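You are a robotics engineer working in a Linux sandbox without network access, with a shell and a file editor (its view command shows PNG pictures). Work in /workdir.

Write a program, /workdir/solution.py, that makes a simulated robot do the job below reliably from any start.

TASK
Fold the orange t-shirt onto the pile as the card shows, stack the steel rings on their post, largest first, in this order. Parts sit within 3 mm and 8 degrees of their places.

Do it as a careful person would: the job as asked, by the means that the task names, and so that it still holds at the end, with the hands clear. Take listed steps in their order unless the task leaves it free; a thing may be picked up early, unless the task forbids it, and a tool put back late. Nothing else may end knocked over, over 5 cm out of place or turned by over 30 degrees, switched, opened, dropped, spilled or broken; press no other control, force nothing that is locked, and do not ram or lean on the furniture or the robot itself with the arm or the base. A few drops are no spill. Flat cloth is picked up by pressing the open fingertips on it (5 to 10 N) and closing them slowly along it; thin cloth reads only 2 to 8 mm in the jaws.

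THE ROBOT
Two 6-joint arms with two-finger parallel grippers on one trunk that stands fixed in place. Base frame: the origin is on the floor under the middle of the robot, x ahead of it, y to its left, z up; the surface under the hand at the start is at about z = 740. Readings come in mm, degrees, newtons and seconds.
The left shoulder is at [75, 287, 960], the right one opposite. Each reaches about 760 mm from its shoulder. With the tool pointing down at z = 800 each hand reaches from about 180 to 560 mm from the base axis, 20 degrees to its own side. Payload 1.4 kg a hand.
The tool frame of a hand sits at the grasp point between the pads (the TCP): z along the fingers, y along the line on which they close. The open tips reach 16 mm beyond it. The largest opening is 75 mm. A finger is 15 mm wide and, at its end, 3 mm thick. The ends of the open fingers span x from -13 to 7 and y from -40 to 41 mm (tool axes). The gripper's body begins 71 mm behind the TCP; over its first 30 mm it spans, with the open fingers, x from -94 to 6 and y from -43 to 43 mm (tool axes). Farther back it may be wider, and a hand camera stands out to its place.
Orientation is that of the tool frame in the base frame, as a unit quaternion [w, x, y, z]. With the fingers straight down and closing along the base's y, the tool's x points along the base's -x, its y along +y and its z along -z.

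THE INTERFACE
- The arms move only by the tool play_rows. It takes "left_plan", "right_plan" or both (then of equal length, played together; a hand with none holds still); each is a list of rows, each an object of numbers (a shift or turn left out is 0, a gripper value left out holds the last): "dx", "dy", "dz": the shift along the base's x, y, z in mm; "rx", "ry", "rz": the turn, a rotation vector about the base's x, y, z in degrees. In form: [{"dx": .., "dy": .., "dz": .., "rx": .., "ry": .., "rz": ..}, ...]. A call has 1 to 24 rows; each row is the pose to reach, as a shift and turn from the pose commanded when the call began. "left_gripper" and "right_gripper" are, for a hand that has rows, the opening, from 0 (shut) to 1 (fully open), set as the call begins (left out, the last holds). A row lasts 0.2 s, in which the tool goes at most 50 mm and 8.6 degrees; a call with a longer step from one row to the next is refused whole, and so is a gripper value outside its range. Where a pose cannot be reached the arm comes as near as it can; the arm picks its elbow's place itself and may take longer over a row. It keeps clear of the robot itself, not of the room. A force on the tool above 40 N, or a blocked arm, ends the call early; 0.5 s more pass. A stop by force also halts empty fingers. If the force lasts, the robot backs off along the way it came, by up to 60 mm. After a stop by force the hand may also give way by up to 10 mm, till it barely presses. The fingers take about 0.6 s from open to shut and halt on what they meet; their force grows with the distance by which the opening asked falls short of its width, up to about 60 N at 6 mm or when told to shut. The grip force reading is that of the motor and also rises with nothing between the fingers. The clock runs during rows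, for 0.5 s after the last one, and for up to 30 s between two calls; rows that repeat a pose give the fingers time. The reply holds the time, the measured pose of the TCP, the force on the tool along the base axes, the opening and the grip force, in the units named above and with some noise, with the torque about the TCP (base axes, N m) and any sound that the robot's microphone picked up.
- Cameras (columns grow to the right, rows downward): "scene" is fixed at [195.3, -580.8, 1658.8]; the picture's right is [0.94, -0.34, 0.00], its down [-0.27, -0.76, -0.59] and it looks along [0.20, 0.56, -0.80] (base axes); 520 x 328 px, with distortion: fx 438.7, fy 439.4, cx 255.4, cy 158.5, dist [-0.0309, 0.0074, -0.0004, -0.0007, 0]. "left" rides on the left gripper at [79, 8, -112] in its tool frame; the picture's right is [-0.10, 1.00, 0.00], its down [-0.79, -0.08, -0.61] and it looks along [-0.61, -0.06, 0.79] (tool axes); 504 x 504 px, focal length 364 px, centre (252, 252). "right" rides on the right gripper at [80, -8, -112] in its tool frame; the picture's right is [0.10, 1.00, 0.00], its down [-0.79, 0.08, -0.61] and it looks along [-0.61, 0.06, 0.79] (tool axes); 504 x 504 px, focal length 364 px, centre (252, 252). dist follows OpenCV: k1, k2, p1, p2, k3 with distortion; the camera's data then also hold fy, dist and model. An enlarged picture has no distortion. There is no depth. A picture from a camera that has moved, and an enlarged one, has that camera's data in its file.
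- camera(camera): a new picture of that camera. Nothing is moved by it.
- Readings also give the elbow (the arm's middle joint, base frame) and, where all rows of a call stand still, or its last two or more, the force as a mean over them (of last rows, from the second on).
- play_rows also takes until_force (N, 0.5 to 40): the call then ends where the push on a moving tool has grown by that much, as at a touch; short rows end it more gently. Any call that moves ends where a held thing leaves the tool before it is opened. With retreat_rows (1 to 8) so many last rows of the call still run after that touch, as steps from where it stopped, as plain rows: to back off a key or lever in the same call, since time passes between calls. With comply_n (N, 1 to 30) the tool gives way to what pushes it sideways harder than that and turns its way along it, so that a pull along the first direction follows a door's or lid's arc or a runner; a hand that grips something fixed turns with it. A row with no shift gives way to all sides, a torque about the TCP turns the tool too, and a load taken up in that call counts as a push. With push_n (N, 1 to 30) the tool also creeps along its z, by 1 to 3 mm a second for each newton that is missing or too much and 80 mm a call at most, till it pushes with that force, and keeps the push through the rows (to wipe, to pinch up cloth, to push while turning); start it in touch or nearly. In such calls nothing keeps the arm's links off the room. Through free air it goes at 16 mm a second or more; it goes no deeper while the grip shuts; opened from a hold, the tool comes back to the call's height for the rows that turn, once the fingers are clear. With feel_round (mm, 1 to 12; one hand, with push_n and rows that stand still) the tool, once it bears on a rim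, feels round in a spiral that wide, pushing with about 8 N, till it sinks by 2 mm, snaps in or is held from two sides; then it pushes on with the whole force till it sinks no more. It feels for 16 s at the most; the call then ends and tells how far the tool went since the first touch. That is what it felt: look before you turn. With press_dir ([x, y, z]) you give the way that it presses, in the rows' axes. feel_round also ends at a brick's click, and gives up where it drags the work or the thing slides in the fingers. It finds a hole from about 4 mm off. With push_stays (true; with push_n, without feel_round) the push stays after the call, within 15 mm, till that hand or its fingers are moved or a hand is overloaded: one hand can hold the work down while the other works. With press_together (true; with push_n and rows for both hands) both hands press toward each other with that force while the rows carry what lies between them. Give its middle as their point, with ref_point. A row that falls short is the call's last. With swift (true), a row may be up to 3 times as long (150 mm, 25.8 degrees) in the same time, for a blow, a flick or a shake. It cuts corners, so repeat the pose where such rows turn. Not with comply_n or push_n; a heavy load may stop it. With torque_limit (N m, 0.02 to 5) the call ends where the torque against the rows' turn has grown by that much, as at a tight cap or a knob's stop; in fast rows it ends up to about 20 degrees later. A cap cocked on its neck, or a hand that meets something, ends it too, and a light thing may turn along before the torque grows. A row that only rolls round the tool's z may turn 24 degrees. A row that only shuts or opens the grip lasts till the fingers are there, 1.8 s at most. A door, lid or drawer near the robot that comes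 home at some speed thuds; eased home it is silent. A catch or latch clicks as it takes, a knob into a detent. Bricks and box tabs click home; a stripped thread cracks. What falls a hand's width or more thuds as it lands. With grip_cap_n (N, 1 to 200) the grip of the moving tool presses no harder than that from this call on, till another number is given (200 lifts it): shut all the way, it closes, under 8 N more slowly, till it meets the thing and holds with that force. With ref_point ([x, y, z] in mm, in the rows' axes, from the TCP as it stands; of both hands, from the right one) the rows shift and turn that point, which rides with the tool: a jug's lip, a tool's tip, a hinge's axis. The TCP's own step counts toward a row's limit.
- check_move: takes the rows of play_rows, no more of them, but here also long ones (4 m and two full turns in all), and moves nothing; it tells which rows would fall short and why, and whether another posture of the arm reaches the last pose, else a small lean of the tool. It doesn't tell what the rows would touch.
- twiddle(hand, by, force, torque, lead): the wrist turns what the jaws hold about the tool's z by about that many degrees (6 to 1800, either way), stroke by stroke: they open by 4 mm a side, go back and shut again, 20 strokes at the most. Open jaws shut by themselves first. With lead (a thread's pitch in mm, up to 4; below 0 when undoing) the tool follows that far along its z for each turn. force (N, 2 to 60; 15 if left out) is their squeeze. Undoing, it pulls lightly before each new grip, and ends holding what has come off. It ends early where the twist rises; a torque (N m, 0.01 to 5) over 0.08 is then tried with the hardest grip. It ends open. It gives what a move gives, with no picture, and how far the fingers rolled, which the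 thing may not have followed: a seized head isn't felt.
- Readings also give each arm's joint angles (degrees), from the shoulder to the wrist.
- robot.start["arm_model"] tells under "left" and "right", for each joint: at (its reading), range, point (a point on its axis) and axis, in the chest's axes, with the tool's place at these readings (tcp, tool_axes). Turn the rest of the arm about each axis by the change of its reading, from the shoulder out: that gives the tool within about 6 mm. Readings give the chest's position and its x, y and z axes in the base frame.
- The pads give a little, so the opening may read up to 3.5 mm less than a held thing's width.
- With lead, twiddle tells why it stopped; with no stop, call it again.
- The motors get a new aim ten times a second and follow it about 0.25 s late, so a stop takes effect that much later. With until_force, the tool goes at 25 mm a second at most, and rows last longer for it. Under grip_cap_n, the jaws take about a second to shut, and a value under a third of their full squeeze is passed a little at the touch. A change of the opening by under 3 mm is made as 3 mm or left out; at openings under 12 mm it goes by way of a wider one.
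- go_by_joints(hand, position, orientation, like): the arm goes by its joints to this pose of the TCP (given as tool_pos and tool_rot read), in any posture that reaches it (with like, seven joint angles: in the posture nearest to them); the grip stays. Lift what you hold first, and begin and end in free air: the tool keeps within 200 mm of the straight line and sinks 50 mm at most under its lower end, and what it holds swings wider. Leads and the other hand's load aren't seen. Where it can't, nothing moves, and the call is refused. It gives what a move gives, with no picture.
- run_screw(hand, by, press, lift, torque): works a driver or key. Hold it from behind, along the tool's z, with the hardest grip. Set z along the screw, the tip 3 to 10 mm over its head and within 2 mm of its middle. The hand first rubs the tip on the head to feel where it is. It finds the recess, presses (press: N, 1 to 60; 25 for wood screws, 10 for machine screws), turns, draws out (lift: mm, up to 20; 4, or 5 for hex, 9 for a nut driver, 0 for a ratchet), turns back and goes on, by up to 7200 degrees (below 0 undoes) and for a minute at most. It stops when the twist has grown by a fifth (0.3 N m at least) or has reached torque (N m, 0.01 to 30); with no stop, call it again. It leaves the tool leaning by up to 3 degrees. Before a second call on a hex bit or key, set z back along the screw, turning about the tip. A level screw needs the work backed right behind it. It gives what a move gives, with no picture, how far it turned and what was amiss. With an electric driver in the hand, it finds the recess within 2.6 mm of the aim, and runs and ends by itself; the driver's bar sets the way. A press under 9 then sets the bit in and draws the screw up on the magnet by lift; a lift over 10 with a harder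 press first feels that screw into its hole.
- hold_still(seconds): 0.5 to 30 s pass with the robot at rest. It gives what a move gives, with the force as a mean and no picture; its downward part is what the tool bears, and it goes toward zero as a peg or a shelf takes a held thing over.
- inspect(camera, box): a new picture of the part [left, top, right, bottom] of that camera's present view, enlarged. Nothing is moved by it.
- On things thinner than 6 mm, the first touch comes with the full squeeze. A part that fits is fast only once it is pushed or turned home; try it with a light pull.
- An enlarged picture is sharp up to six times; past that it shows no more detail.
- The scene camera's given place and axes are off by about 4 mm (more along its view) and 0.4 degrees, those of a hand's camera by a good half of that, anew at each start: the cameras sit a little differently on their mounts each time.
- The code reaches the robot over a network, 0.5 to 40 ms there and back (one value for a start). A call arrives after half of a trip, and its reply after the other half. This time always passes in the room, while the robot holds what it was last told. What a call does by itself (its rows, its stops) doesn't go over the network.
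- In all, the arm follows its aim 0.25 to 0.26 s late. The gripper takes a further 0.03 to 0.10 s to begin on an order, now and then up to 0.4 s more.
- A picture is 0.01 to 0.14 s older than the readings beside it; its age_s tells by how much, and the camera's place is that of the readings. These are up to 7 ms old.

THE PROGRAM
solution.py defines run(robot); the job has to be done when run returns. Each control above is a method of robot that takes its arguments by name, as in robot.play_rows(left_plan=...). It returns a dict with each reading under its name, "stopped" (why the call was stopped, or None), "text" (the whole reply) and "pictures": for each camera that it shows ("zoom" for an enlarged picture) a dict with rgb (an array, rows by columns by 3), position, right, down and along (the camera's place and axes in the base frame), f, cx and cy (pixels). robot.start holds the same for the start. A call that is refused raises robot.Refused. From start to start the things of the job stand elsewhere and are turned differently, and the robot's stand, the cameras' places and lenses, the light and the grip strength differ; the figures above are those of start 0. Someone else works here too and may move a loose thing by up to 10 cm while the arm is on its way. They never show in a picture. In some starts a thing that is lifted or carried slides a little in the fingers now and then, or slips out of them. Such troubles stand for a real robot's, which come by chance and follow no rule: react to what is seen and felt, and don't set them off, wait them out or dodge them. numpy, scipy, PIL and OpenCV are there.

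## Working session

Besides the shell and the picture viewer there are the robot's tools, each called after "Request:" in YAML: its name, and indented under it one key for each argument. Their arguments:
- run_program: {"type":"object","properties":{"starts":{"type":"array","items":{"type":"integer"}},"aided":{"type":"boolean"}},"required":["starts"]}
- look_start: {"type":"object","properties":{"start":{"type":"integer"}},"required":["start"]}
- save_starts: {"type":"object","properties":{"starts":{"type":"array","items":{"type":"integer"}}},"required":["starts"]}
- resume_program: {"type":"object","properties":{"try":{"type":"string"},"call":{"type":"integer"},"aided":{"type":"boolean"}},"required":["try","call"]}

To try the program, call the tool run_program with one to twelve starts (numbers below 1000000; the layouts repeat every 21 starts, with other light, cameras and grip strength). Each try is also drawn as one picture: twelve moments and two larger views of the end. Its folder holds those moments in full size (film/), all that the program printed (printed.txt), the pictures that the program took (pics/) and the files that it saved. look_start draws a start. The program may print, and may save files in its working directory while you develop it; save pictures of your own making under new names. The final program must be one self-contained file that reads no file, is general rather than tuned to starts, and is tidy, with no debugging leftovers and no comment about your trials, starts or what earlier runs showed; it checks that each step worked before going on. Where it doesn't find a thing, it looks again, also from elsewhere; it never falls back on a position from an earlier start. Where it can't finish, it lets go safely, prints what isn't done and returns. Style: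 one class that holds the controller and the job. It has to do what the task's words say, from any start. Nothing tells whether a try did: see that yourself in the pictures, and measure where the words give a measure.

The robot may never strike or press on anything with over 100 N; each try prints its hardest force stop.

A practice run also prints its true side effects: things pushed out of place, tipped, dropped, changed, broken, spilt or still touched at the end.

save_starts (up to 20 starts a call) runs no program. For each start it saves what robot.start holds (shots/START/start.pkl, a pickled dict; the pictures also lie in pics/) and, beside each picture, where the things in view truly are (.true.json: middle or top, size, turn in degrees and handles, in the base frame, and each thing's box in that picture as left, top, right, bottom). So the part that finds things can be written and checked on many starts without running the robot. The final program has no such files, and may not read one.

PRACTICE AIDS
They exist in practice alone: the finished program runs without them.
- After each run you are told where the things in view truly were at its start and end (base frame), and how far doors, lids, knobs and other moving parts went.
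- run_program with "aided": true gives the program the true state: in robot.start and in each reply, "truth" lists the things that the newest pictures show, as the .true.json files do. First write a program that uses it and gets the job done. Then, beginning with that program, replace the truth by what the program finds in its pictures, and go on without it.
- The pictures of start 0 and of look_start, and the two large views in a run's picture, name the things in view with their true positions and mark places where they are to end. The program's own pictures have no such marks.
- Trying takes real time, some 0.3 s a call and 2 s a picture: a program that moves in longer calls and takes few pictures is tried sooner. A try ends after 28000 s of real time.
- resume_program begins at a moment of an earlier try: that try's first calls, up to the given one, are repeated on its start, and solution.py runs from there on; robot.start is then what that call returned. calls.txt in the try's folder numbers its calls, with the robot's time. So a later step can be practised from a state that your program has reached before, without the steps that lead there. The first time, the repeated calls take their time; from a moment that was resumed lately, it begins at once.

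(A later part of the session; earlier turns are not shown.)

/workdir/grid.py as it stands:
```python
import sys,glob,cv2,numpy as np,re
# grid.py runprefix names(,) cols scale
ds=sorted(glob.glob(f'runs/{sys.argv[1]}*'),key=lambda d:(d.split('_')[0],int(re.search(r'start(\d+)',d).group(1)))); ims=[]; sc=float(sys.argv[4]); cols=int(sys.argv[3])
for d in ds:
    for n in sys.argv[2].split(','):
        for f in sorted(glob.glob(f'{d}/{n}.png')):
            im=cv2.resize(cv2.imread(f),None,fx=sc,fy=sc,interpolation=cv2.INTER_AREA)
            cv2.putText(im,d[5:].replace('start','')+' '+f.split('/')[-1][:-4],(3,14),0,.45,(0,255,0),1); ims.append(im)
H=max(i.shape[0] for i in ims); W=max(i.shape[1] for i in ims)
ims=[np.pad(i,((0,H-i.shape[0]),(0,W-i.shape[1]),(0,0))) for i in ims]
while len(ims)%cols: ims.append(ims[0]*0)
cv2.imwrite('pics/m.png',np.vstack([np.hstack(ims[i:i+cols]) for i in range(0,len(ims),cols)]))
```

View /workdir/pics/m.png

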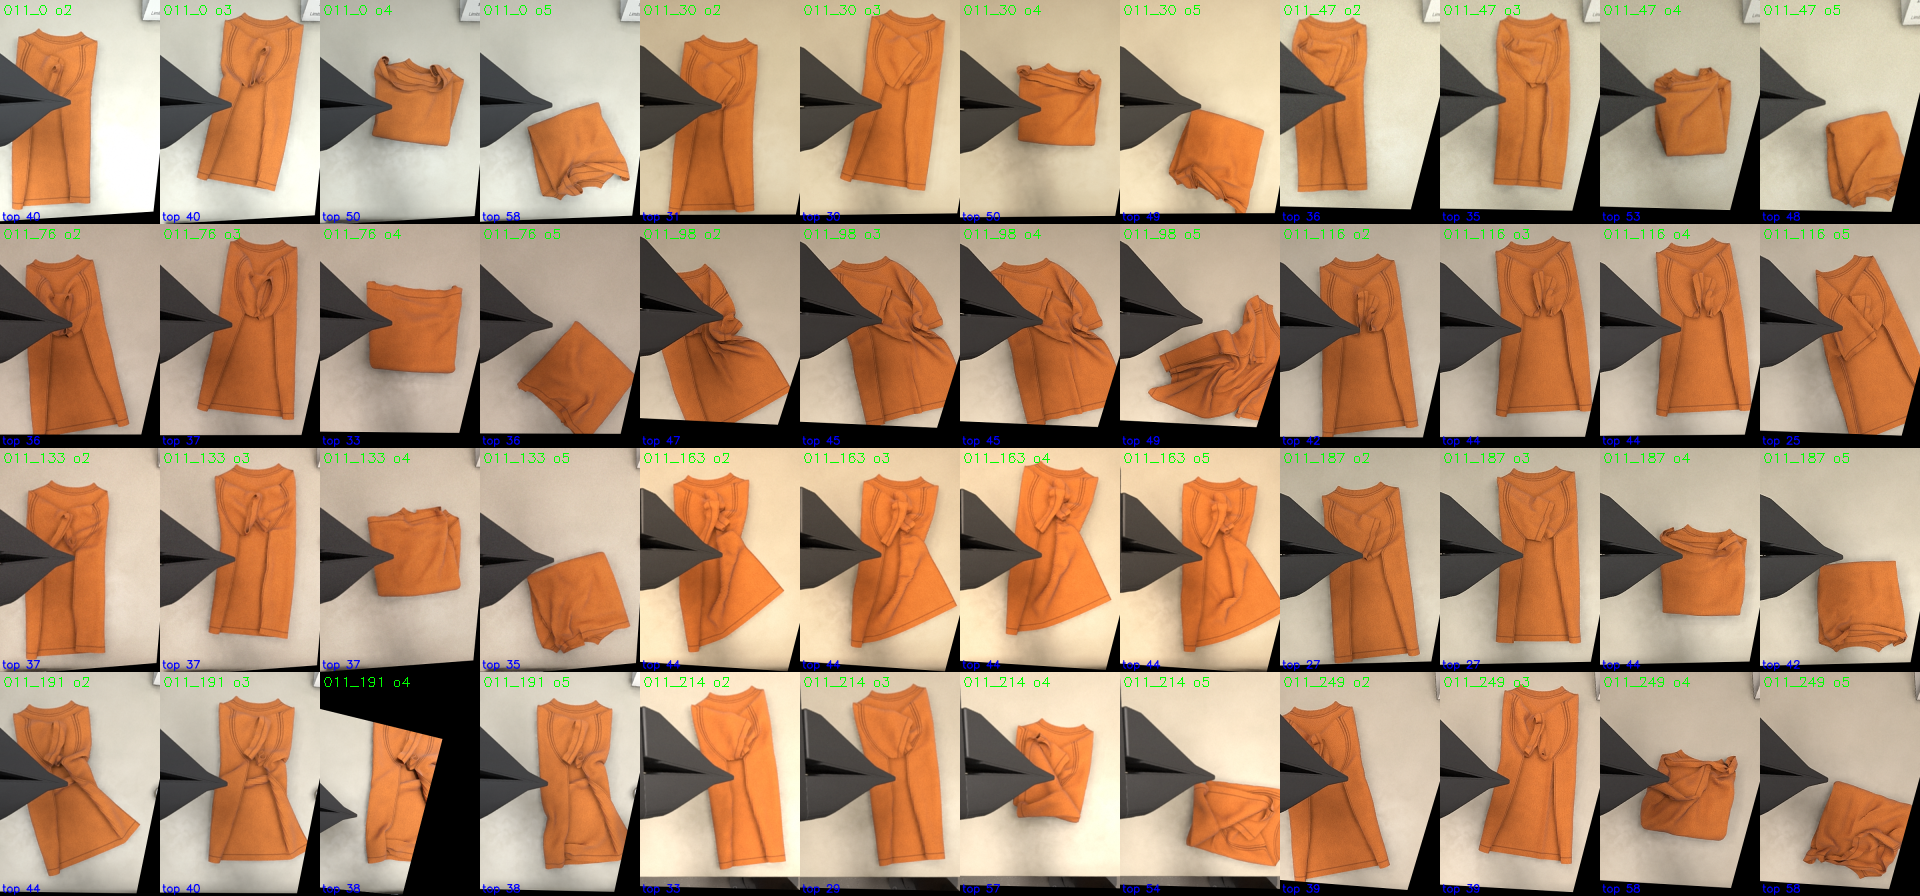

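```bash
cd /workdir; python3 grid.py 011 o6,o7 8 0.5; grep NOTE runs/011_start0/log.txt | head -3 | cut -c1-300; for d in 30 76; do echo == $d; grep -v "NOTE.*{'left_\|^hanging" runs/011_start$d/log.txt | grep -v NOTE| cut -c1-230; done
```

```text
NOTE 1 {"right joints allow a turn about the tool's z of": [250.0, 0.0]}
NOTE 2 {"right joints allow a turn about the tool's z of": [250.0, 0.0]}
NOTE 3 {'taken': ''}
== 30
{'w': 32, 'rim': 2, 't1': 60, 'hk': 0.45, 'bulge': 20, 'e': 98} {'w': 44, 'half': 70} {}
{'name': 'folded orange t-shirt', 'centre': [289.0, -177.0, 771.0], 'size': [189.0, 229.0, 21.0], 'yaw': -85.0, 'tilt': 0, 'foot_top_z': [761.0, 782.0]}
calib [ 7.9 -3.7  3.9 -1.5  0.4  0.6] 0.37
o0 [[181, 77, 742], [181, 410, 742], [527, 496, 743], [527, -8, 743], [615, 244, 742]] top 8.0
edge 117 5.9
[13] press t=30.2 rt=55 tip=[488.7  23.8 743.3] err=[ 5.6  0.4 11.3] [-0.7 -0.9  0.4] z=[0.06, -0.04, -1.0] F=[3.0, 0.2, 8.5] o=31.9
[14] shut t=31.5 rt=80 tip=[489.7  27.6 742.8] err=[-1.1 -9.8 10.8] [-1.9 -0.3 -0.8] z=[0.04, -0.06, -1.0] F=[1.9, -3.5, 8.2] o=3.1
[15] laid t=35.3 rt=160 tip=[498.6 251.4 756.6] err=[5.2 5.3 3.6] [ 0.9 -2.9 -0.6] z=[0.02, -0.86, -0.51] F=[-4.0, -0.9, 3.4] o=2.8
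o1 [[190, 187, 747], [186, 408, 742], [512, 497, 742], [531, 294, 755], [610, 251, 742]] top 27.0
edge 112 7.8
[26] press t=49.2 rt=236 tip=[473.8 465.5 741.5] err=[-1.4 -3.2  9.5] [-0.5  0.2 -0.7] z=[-0.0, -0.01, -1.0] F=[-0.3, -0.8, 6.7] o=31.9
[27] shut t=50.5 rt=263 tip=[482.1 459.3 741.5] err=[-1.1  4.4  9.5] [0.8 0.3 0.8] z=[-0.01, 0.01, -1.0] F=[-5.2, 0.0, 4.3] o=4.3
[28] laid t=54.1 rt=349 tip=[490.1 248.2 759.1] err=[-1.2  3.4  6.1] [0.6 0.6 0.1] z=[0.11, 0.82, -0.56] F=[-3.2, 2.4, 3.2] o=4.0
o2 [[191, 185, 747], [176, 340, 754], [510, 208, 758], [534, 260, 761], [605, 230, 742]] top 31.0
quad {'c': [395.8, 252.1, 0.0], 'yaw': -3.3, 'L': 423.5, 'W': 194.1, 'taper': -5.9, 'near': 0.5, 'far': -2.3, 'full': [447.0, 213.3]}
CHECK sides 36
[40] on t=81.2 rt=436 tip=[392.9 253.9 745. ] err=[-2.9  1.8  0. ] [0.7 0.1 0.5] z=[-0.0, 0.01, -1.0] F=[-0.7, 0.0, 4.0] o=75.0
[41] shoved t=83.2 rt=465 tip=[452.6 182.1 746.1] err=[0.9 2.1 1.1] [0.3 0.2 0.5] z=[-0.0, 0.01, -1.0] F=[-2.8, 1.6, 2.3] o=75.0
o3 [[242, 158, 747], [253, 313, 755], [569, 142, 756], [596, 192, 761], [666, 162, 742]] top 30.0
quad {'c': [458.9, 197.1, 0.0], 'yaw': -8.9, 'L': 422.5, 'W': 194.2, 'taper': -6.5, 'near': -9.1, 'far': -3.2, 'full': [441.5, 214.9]}
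CHECK slid 46
[51] hover t=106.4 rt=511 tip=[281.6 295.  779.8] err=[-4.3 -0.2 -2.2] [ 0.1  0.7 -0.2] z=[-0.07, -0.37, -0.93] F=[-1.9, 0.0, 0.2] o=43.7
[51] hover t=106.4 rt=511 tip=[265.1 157.1 777.3] err=[ 1.   0.2 -4.7] [ 0.1 -0.2 -1.4] z=[0.07, 0.37, -0.93] F=[1.1, 2.8, 0.0] o=44.6
[52] press t=108.4 rt=536 tip=[279.7 294.1 744. ] err=[-6.1 -1.   9. ] [-0.8  0.8  0.5] z=[-0.07, -0.38, -0.92] F=[-4.8, 2.7, 22.5] o=43.4
[52] press t=108.4 rt=536 tip=[268.1 167.6 754.1] err=[ 4.1 10.8 19.1] [ 2.4 -0.8 -0.9] z=[0.08, 0.41, -0.91] F=[-1.3, -1.4, 8.0] o=44.6
[53] shut t=109.7 rt=568 tip=[298.6 293.  743.8] err=[12.8 -2.1  8.8] [-1.2 -1.5  1.1] z=[-0.03, -0.39, -0.92] F=[-1.4, 1.1, 16.6] o=5.3
[53] shut t=109.7 rt=568 tip=[269.4 172.8 753.7] err=[ 5.4 15.9 18.7] [ 3.6 -1.1 -0.4] z=[0.08, 0.43, -0.9] F=[-0.5, -2.0, 7.1] o=6.8
[54] up t=112.3 rt=644 tip=[298.5 294.7 958.4] err=[ 2.8  1.1 -2.6] [ 0.1 -0.6  0.4] z=[-0.05, -0.37, -0.93] F=[0.6, 1.0, -1.2] o=5.0
[54] up t=112.3 rt=644 tip=[280.8 167.  966.9] err=[ 6.8 11.7  5.9] [ 2.7 -1.5 -0.9] z=[0.09, 0.41, -0.91] F=[-3.0, -4.6, -1.8] o=6.8
drag [-121.   13.    0.]
[56] laid t=116.5 rt=733 tip=[521.8 254.4 761.9] err=[ 0.4 -3.7 -0.1] [-0.6 -0.   0.5] z=[-0.05, -0.38, -0.92] F=[-4.4, 0.6, 1.1] o=5.0
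[56] laid t=116.5 rt=733 tip=[502.8 128.5 769.2] err=[3.2 8.7 7.2] [ 1.9 -0.6 -0.3] z=[0.15, 0.47, -0.87] F=[-2.5, -1.2, 2.5] o=6.8
o4 [[490, 147, 770], [513, 267, 780], [440, 154, 750], [467, 203, 757], [534, 169, 742]] top 50.0
quad {'c': [442.3, 195.1, 0.0], 'yaw': -4.1, 'L': 186.1, 'W': 196.8, 'taper': 10.2, 'near': -4.3, 'far': -4.5, 'full': [200.2, 212.2]}
CHECK hem 63
[66] on t=143.6 rt=842 tip=[440.4 196.6 747.3] err=[-1.9  1.5  2.3] [ 0.6  0.7 -0.8] z=[-0.01, 0.01, -1.0] F=[-0.2, 0.0, 5.9] o=74.7
[68] shoved t=150.4 rt=959 tip=[351.3 226.1 747.1] err=[ 1.3 -3.9  2.1] [-0.9 -0.5 -1.2] z=[0.01, -0.02, -1.0] F=[1.7, -0.7, 0.5] o=74.7
[69] shoved t=151.9 rt=977 tip=[315.7 181.4 747.6] err=[5.7 1.4 2.6] [ 0.1 -1.2  0.2] z=[0.02, 0.0, -1.0] F=[2.5, 0.9, 0.4] o=74.7
o5 [[261, 249, 772], [175, 154, 750], [331, 239, 750], [296, 194, 752], [238, 245, 742]] top 49.0
quad {'c': [320.8, 196.5, 0.0], 'yaw': -16.5, 'L': 196.5, 'W': 203.2, 'taper': -14.7, 'near': -22.5, 'far': -18.2, 'full': [217.3, 217.2]}
CHECK spun 73
[78] hover t=167.2 rt=1013 tip=[416.1 228.7 779.2] err=[-1.   0.1 -2.8] [-0.2  0.5  0.4] z=[-0.11, -0.36, -0.93] F=[3.0, 0.3, 0.0] o=40.0
[78] hover t=167.2 rt=1013 tip=[384.3 116.1 781.1] err=[ 0.  -1.2 -0.9] [-0.5  0.3 -1.4] z=[0.11, 0.35, -0.93] F=[-0.2, 0.3, -1.0] o=39.7
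[79] press t=169.0 rt=1040 tip=[415.3 229.6 748. ] err=[-1.8  1.1 10. ] [ 0.   0.2 -0.5] z=[-0.11, -0.36, -0.93] F=[-0.2, -0.7, 9.3] o=40.0
[79] press t=169.0 rt=1040 tip=[386.8 121.6 754.3] err=[ 2.6  4.3 16.3] [ 0.9 -0.  -0.7] z=[0.11, 0.37, -0.92] F=[0.1, -0.4, 8.4] o=40.0
[80] shut t=170.3 rt=1089 tip=[415.3 227.8 747.6] err=[-1.8 -0.7  9.6] [-0.3  0.4  0.3] z=[-0.11, -0.36, -0.92] F=[-0.1, 0.7, 10.6] o=5.3
[80] shut t=170.3 rt=1089 tip=[388.9 125.1 754.4] err=[ 4.7  7.8 16.4] [ 1.5 -0.7 -0.5] z=[0.12, 0.38, -0.92] F=[-0.2, -1.1, 8.3] o=2.8
[81] hang t=173.9 rt=1218 tip=[ 364.8  243.7 1039.7] err=[-4.3  1.1 -0.3] [0.3 1.3 0.4] z=[0.07, -0.36, -0.93] F=[1.2, -0.5, 1.2] o=5.3
[81] hang t=173.9 rt=1218 tip=[ 338.2  131.5 1047.4] err=[2.  0.1 7.4] [ 0.9 -0.3 -1.7] z=[0.2, 0.47, -0.86] F=[1.3, -0.2, 0.6] o=2.8
[82] over t=178.1 rt=1327 tip=[ 398.  -115.1 1035.8] err=[ 0.  -5.9 -4.1] [-0.3 -0.1 -0.4] z=[0.17, -0.53, -0.83] F=[1.0, -1.2, 0.7] o=5.0
[82] over t=178.1 rt=1327 tip=[ 407.5 -226.3 1036.7] err=[-0.6 -1.5 -3.3] [-0.4  1.6 -1.8] z=[0.09, 0.37, -0.92] F=[2.7, 0.4, 1.3] o=2.8
[84] laid t=182.6 rt=1425 tip=[ 197.4 -128.1  814.9] err=[ 9.6 -0.5 14.9] [-0.3 -0.4 -0.1] z=[0.04, -0.38, -0.93] F=[-0.3, -0.3, 1.3] o=5.0
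[84] laid t=182.6 rt=1425 tip=[ 195.9 -243.1  799. ] err=[-2.   0.1 -1. ] [-0.   1.6 -2. ] z=[-0.05, 0.37, -0.93] F=[0.6, 0.1, 4.0] o=2.8
[87] off t=186.2 rt=1461 tip=[ 219.9 -125.6  907.4] err=[12.2  0.3 12.4] [ 0.4 -0.2  0.7] z=[0.04, -0.37, -0.93] F=[-1.1, 1.8, -1.8] o=69.4
[87] off t=186.2 rt=1461 tip=[ 225.1 -240.9  894.4] err=[ 7.2  0.6 -0.6] [-0.1 -0.6 -1.4] z=[-0.01, 0.37, -0.93] F=[0.1, 0.2, -1.4] o=69.8
o6 [(87, 86, 9), (83, -104, -34), (44, -2, 5), (15, -20, 9), (89, 26, 6)] {'name': 'orange t-shirt', 'centre': [273.0, -170.0, 792.0], 'corners': [[178.0, -92.0, 804.0], [199.0, -266.0, 795.0], [382.0, -277.0, 759.0], [360.0, -58.
== 76
{'w': 32, 'rim': 2, 't1': 60, 'hk': 0.4, 'bulge': 0, 'e': 96, 'du': -8} {} {'out': -4, 'w': 36}
{'name': 'folded orange t-shirt', 'centre': [295.0, -171.0, 771.0], 'size': [189.0, 229.0, 21.0], 'yaw': -89.0, 'tilt': 0, 'foot_top_z': [761.0, 782.0]}
calib [-1.2 -4.7  3.9  1.4 -2.  -1.1] 0.46
o0 [[208, 74, 742], [175, 406, 742], [512, 525, 743], [561, 23, 743], [624, 282, 742]] top 8.0
edge 134 -1.0
[13] press t=30.3 rt=55 tip=[522.5  52.8 742.3] err=[ 6.6 -3.4 10.3] [-0.9 -1.6  0.4] z=[0.11, -0.05, -0.99] F=[-3.6, 1.8, 3.6] o=32.0
[14] shut t=31.6 rt=78 tip=[525.8  62.8 742.3] err=[ 3.4 -8.  10.3] [-1.7 -0.9 -0.9] z=[0.1, -0.07, -0.99] F=[-1.3, -1.0, 4.6] o=4.2
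[15] laid t=35.5 rt=152 tip=[498.8 276.3 759.7] err=[4.9 0.7 6.7] [ 0.1 -2.3 -0.3] z=[0.1, -0.86, -0.5] F=[-3.8, -2.2, 4.5] o=3.8
o1 [[204, 145, 747], [173, 402, 742], [489, 537, 742], [505, 332, 755], [617, 305, 742]] top 23.0
edge 113 -1.3
[27] press t=49.7 rt=229 tip=[458.1 494.9 742.3] err=[-1.4 -0.5 10.3] [-0.2  0.3  0.4] z=[-0.01, -0.0, -1.0] F=[-0.3, 0.4, 8.0] o=32.0
[28] shut t=51.0 rt=248 tip=[468.3 485.6 742.3] err=[-1.   2.8 10.3] [-0.1  0.3  0.6] z=[-0.0, -0.0, -1.0] F=[-4.4, 0.5, 4.8] o=4.0
[29] laid t=54.6 rt=303 tip=[490.3 277.8 755.2] err=[-2.7  0.   2.2] [0.2 0.8 0.1] z=[0.03, 0.81, -0.58] F=[-5.4, 2.7, 1.2] o=3.9
o2 [[207, 144, 747], [173, 329, 750], [526, 263, 766], [495, 318, 752], [614, 297, 742]] top 36.0
quad {'c': [404.6, 267.6, 0.0], 'yaw': 7.4, 'L': 424.2, 'W': 204.1, 'taper': -17.6, 'near': 10.1, 'far': 3.7, 'full': [439.4, 240.9]}
CHECK sides 36
[40] on t=79.9 rt=383 tip=[403.  271.  744.7] err=[-1.7  3.4 -0.3] [ 0.8  0.3 -0.7] z=[-0.0, 0.01, -1.0] F=[-0.4, -0.2, 3.8] o=74.9
[41] shoved t=82.0 rt=413 tip=[451.  181.1 744.8] err=[-1.1  1.1 -0.2] [0.3 0.2 0.7] z=[-0.0, 0.01, -1.0] F=[-2.8, 2.5, 1.3] o=75.0
o3 [[224, 134, 747], [243, 322, 750], [566, 166, 769], [549, 228, 752], [662, 187, 742]] top 37.0
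quad {'c': [448.7, 202.0, 0.0], 'yaw': -6.5, 'L': 424.2, 'W': 202.6, 'taper': -17.7, 'near': -6.3, 'far': -4.8, 'full': [445.2, 242.0]}
CHECK slid 46
[51] hover t=104.9 rt=476 tip=[265.2 288.8 781.2] err=[-1.1 -0.4 -0.8] [-0.   0.5  0.1] z=[-0.05, -0.37, -0.93] F=[-0.2, 0.1, -1.8] o=36.0
[51] hover t=104.9 rt=476 tip=[250.8 155.6 779.1] err=[-0.5 -2.4 -2.9] [-0.4  0.2 -0.1] z=[0.04, 0.37, -0.93] F=[0.0, -1.0, -2.3] o=36.0
[52] press t=106.9 rt=495 tip=[259.4 289.5 743.8] err=[-6.9  0.4  8.8] [-0.1  1.3 -0.2] z=[-0.06, -0.37, -0.92] F=[-0.8, 1.7, 27.0] o=36.0
[52] press t=106.9 rt=495 tip=[253.2 166.6 750.7] err=[ 1.8  8.6 15.7] [ 1.7 -0.9  0.6] z=[0.05, 0.4, -0.91] F=[-0.7, -1.3, 6.3] o=36.0
[53] shut t=108.3 rt=515 tip=[258.6 287.  743.4] err=[-7.7 -2.1  8.4] [-0.6  1.8  0.9] z=[-0.07, -0.38, -0.92] F=[-4.2, 2.7, 26.9] o=2.9
[53] shut t=108.3 rt=515 tip=[256.3 170.4 751.2] err=[ 5.  12.5 16.2] [ 2.8 -1.1 -0.1] z=[0.06, 0.42, -0.91] F=[-0.4, -1.9, 8.7] o=3.2
[54] up t=111.1 rt=558 tip=[275.9 287.9 961.6] err=[-0.3 -0.   0.6] [0.1 0.5 0.3] z=[-0.05, -0.37, -0.93] F=[-1.2, 0.5, -1.3] o=2.9
[54] up t=111.1 rt=558 tip=[259.5 159.5 961.3] err=[-1.8  2.7  0.3] [ 0.4 -0.3  1.1] z=[0.04, 0.38, -0.92] F=[-2.7, -3.1, -2.0] o=3.2
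drag [-118.   -3.    0.]
[56] laid t=115.3 rt=658 tip=[511.2 261.4 761. ] err=[-1.7  0.4 -1. ] [-0.2  0.4  0.6] z=[-0.05, -0.38, -0.93] F=[-3.3, 0.3, 0.1] o=2.9
[56] laid t=115.3 rt=658 tip=[498.4 135.9 772.5] err=[ 0.4  6.1 10.5] [ 1.3 -0.7  0.9] z=[0.15, 0.48, -0.86] F=[-1.0, 0.7, 1.0] o=3.2
o4 [[555, 108, 744], [566, 302, 742], [438, 159, 752], [426, 238, 751], [535, 191, 742]] top 33.0
quad {'c': [446.0, 207.7, 0.0], 'yaw': -1.7, 'L': 207.6, 'W': 224.1, 'taper': 16.1, 'near': -3.7, 'far': -5.2, 'full': [220.8, 239.6]}
CHECK hem 65
[68] on t=148.3 rt=806 tip=[441.6 210.4 749.1] err=[-4.4  2.7 -0.9] [ 0.4  0.6 -0.4] z=[-0.01, 0.01, -1.0] F=[-0.6, 0.4, 2.0] o=74.8
[70] shoved t=154.9 rt=905 tip=[348.3 228.5 750.7] err=[-1.7 -1.5  0.7] [-0.2 -0.2 -1.4] z=[0.0, -0.0, -1.0] F=[2.6, -0.6, -0.8] o=74.8
[71] shoved t=156.5 rt=926 tip=[309.7 182.5 751.1] err=[-0.3  2.5  1.1] [ 0.7 -0.2  0.1] z=[0.0, 0.01, -1.0] F=[3.1, -0.2, -1.0] o=74.8
o5 [[300, 345, 742], [172, 203, 743], [356, 230, 752], [316, 161, 750], [261, 267, 742]] top 36.0
quad {'c': [319.1, 189.7, 0.0], 'yaw': -40.4, 'L': 209.8, 'W': 215.9, 'taper': -9.6, 'near': -44.5, 'far': -43.1, 'full': [223.1, 224.8]}
CHECK spun 76
[81] hover t=173.3 rt=973 tip=[420.2 182.8 780.5] err=[ 0.4  2.7 -1.5] [ 0.2 -0.1  0.6] z=[-0.2, -0.24, -0.95] F=[3.1, 1.0, -0.2] o=36.1
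[81] hover t=173.3 rt=973 tip=[343.7  87.  780.5] err=[-0.9 -4.8 -1.5] [-0.9  0.4 -0. ] z=[0.24, 0.27, -0.93] F=[-1.2, -3.8, -1.3] o=36.1
[82] press t=175.3 rt=991 tip=[423.  180.7 748.8] err=[ 3.2  0.5 10.8] [-0.3 -0.9 -0.6] z=[-0.19, -0.24, -0.95] F=[1.4, 3.4, 8.4] o=36.1
[82] press t=175.3 rt=991 tip=[340.2  87.9 751.8] err=[-4.4 -3.9 13.8] [-0.5  1.2 -0.6] z=[0.23, 0.27, -0.93] F=[-1.0, -4.3, 10.2] o=36.1
[83] shut t=176.7 rt=1017 tip=[426.6 180.1 747.9] err=[ 6.8 -0.1  9.9] [-0.5 -1.6  0.8] z=[-0.17, -0.25, -0.95] F=[0.2, 2.1, 9.5] o=5.9
[83] shut t=176.7 rt=1017 tip=[341.7  92.3 752.8] err=[-3.   0.5 14.8] [0.2 0.5 0. ] z=[0.23, 0.29, -0.93] F=[-2.8, -3.1, 9.2] o=3.4
[84] hang t=180.2 rt=1113 tip=[ 387.1  215.5 1036.8] err=[ 5.4  3.  -3. ] [ 0.5 -0.6 -0.3] z=[0.07, -0.32, -0.94] F=[2.9, -0.4, 0.7] o=5.6
[84] hang t=180.2 rt=1113 tip=[ 297.4  122.3 1039.6] err=[-9.1 -1.9 -0.4] [-0.8  1.1  0.6] z=[0.25, 0.33, -0.91] F=[-1.2, 0.2, -1.5] o=3.2
[85] over t=185.2 rt=1251 tip=[ 404.6 -111.1 1061. ] err=[-3.8 -0.2 21.1] [-1.9 -1.6 -0.2] z=[0.19, -0.58, -0.79] F=[-0.1, 1.5, -1.0] o=5.3
[85] over t=185.2 rt=1251 tip=[ 406.3 -226.4 1036. ] err=[-4.2  0.6 -4. ] [-0.   1.4  0. ] z=[0.08, 0.38, -0.92] F=[2.8, 1.2, 1.9] o=3.0
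[87] laid t=190.0 rt=1373 tip=[ 202.7 -114.5  802.5] err=[5.2 0.2 2.5] [-0.2 -1.3  0.2] z=[0.03, -0.38, -0.93] F=[0.7, -1.2, 1.6] o=5.3
[87] laid t=190.0 rt=1373 tip=[ 199.6 -233.8  800. ] err=[ 0.1 -3.1 -0. ] [-0.5  0.4 -1.1] z=[-0.01, 0.37, -0.93] F=[-0.8, -1.7, 4.4] o=3.0
[90] off t=194.7 rt=1437 tip=[ 220.6 -111.7  895.5] err=[3.1 2.6 0.5] [-0.1 -0.7  0.1] z=[0.02, -0.38, -0.93] F=[-0.4, -0.6, -0.8] o=70.3
[90] off t=194.7 rt=1437 tip=[ 223.  -229.9  895.7] err=[3.5 0.5 0.7] [-0.1 -0.8  0.1] z=[0.01, 0.37, -0.93] F=[-1.6, 0.9, -0.9] o=70.1
o6 [(59, 121, -22), (81, -96, -24), (9, 48, 15), (1, -22, 9), (99, -1, 1)] {'name': 'orange t-shirt', 'centre': [276.0, -168.0, 792.0], 'corners': [[189.0, -77.0, 795.0], [205.0, -272.0, 790.0], [381.0, -277.0, 762.0], [355.0, -46
```

View /workdir/pics/m.png

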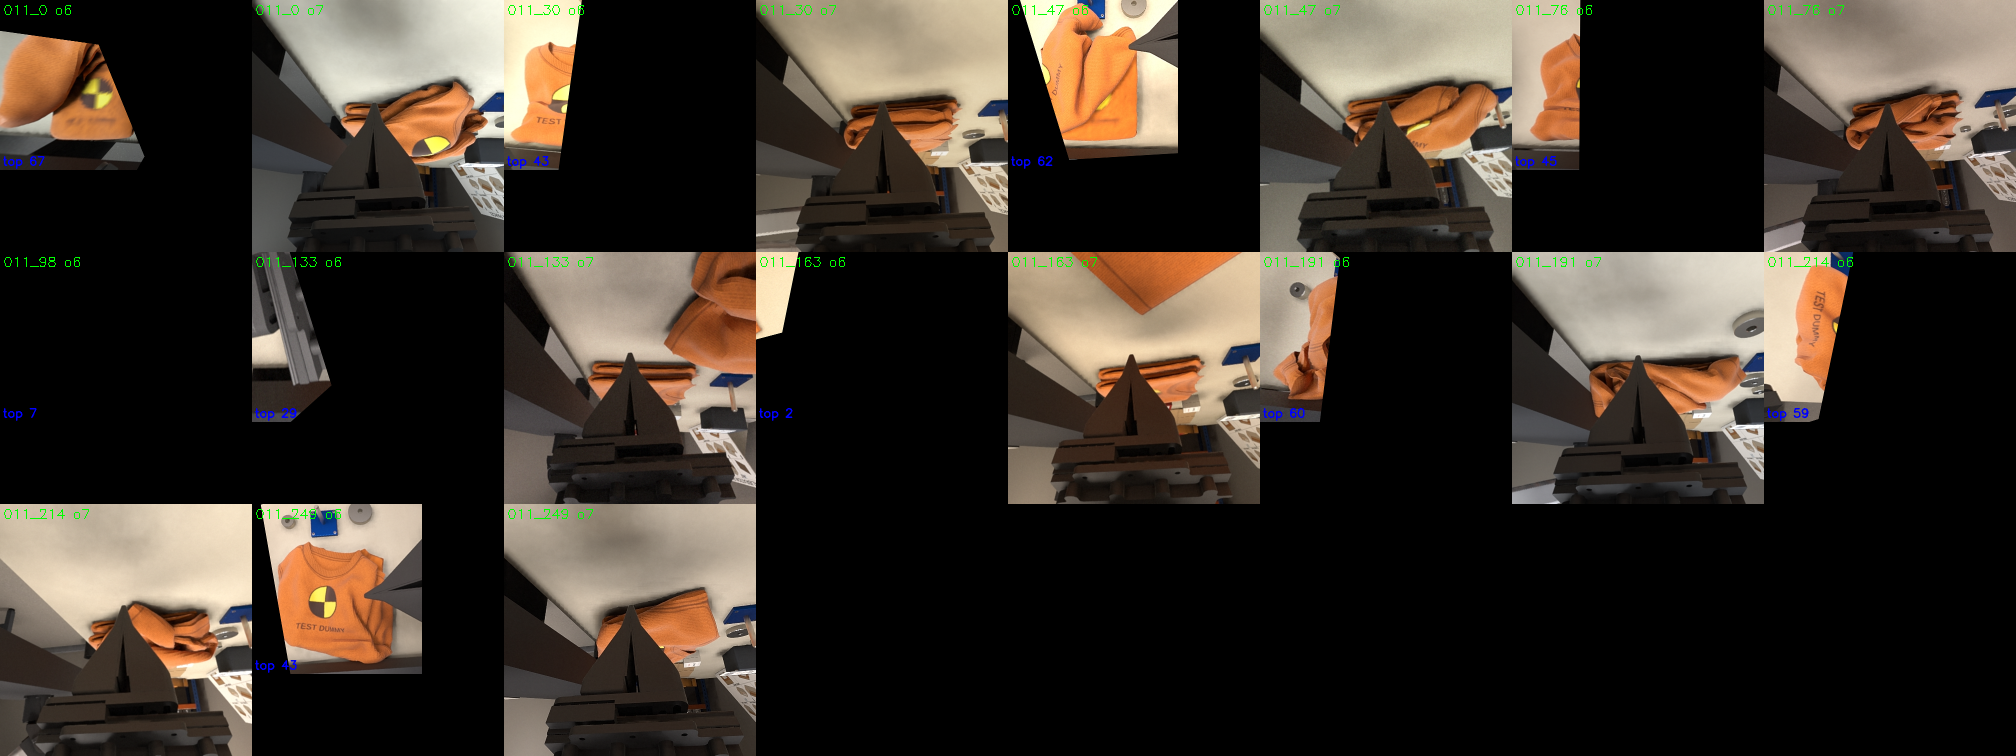

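View /workdir/runs/011_start30/film.png

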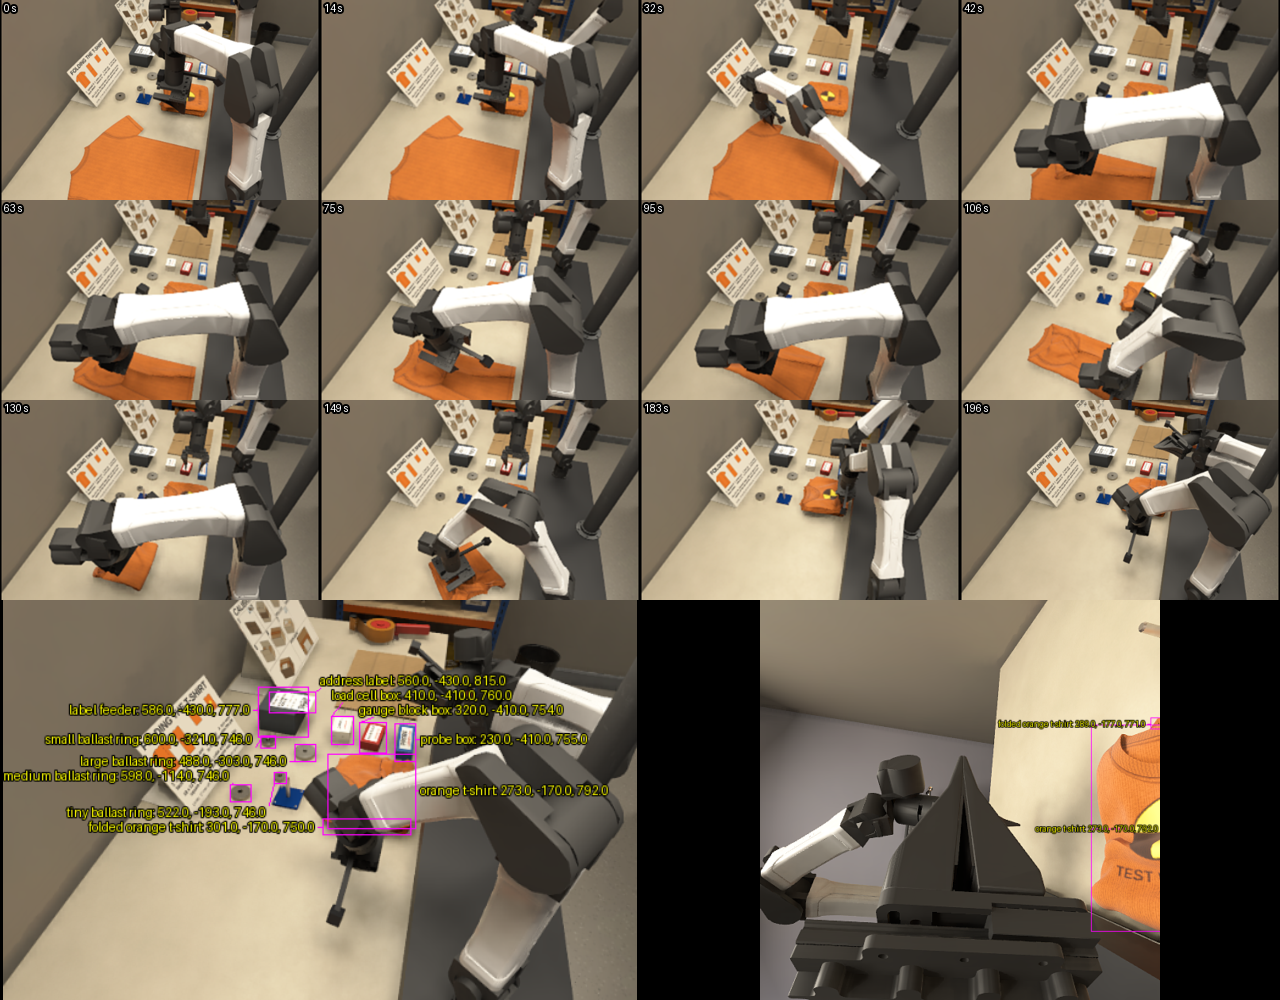

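```bash
cd /workdir; python3 - <<'E'
import cv2,numpy as np
rows=[]
for s in (30,76):
    d=f'runs/011_start{s}/'
    ims=[cv2.imread(d+n+'.png') for n in ('h0','t0','o7')]
    ims[2]=cv2.resize(cv2.rotate(ims[2][150:350,130:504],cv2.ROTATE_180),None,fx=2,fy=2)
    print([i.shape for i in ims])
    ims=[cv2.resize(i,(int(i.shape[1]*400/i.shape[0]),400)) for i in ims]
    rows.append(np.hstack(ims))
cv2.imwrite('pics/m.png',np.vstack(rows))
E
```

```text
[(327, 520, 3), (327, 520, 3), (400, 748, 3)]
[(327, 520, 3), (327, 520, 3), (400, 748, 3)]
```

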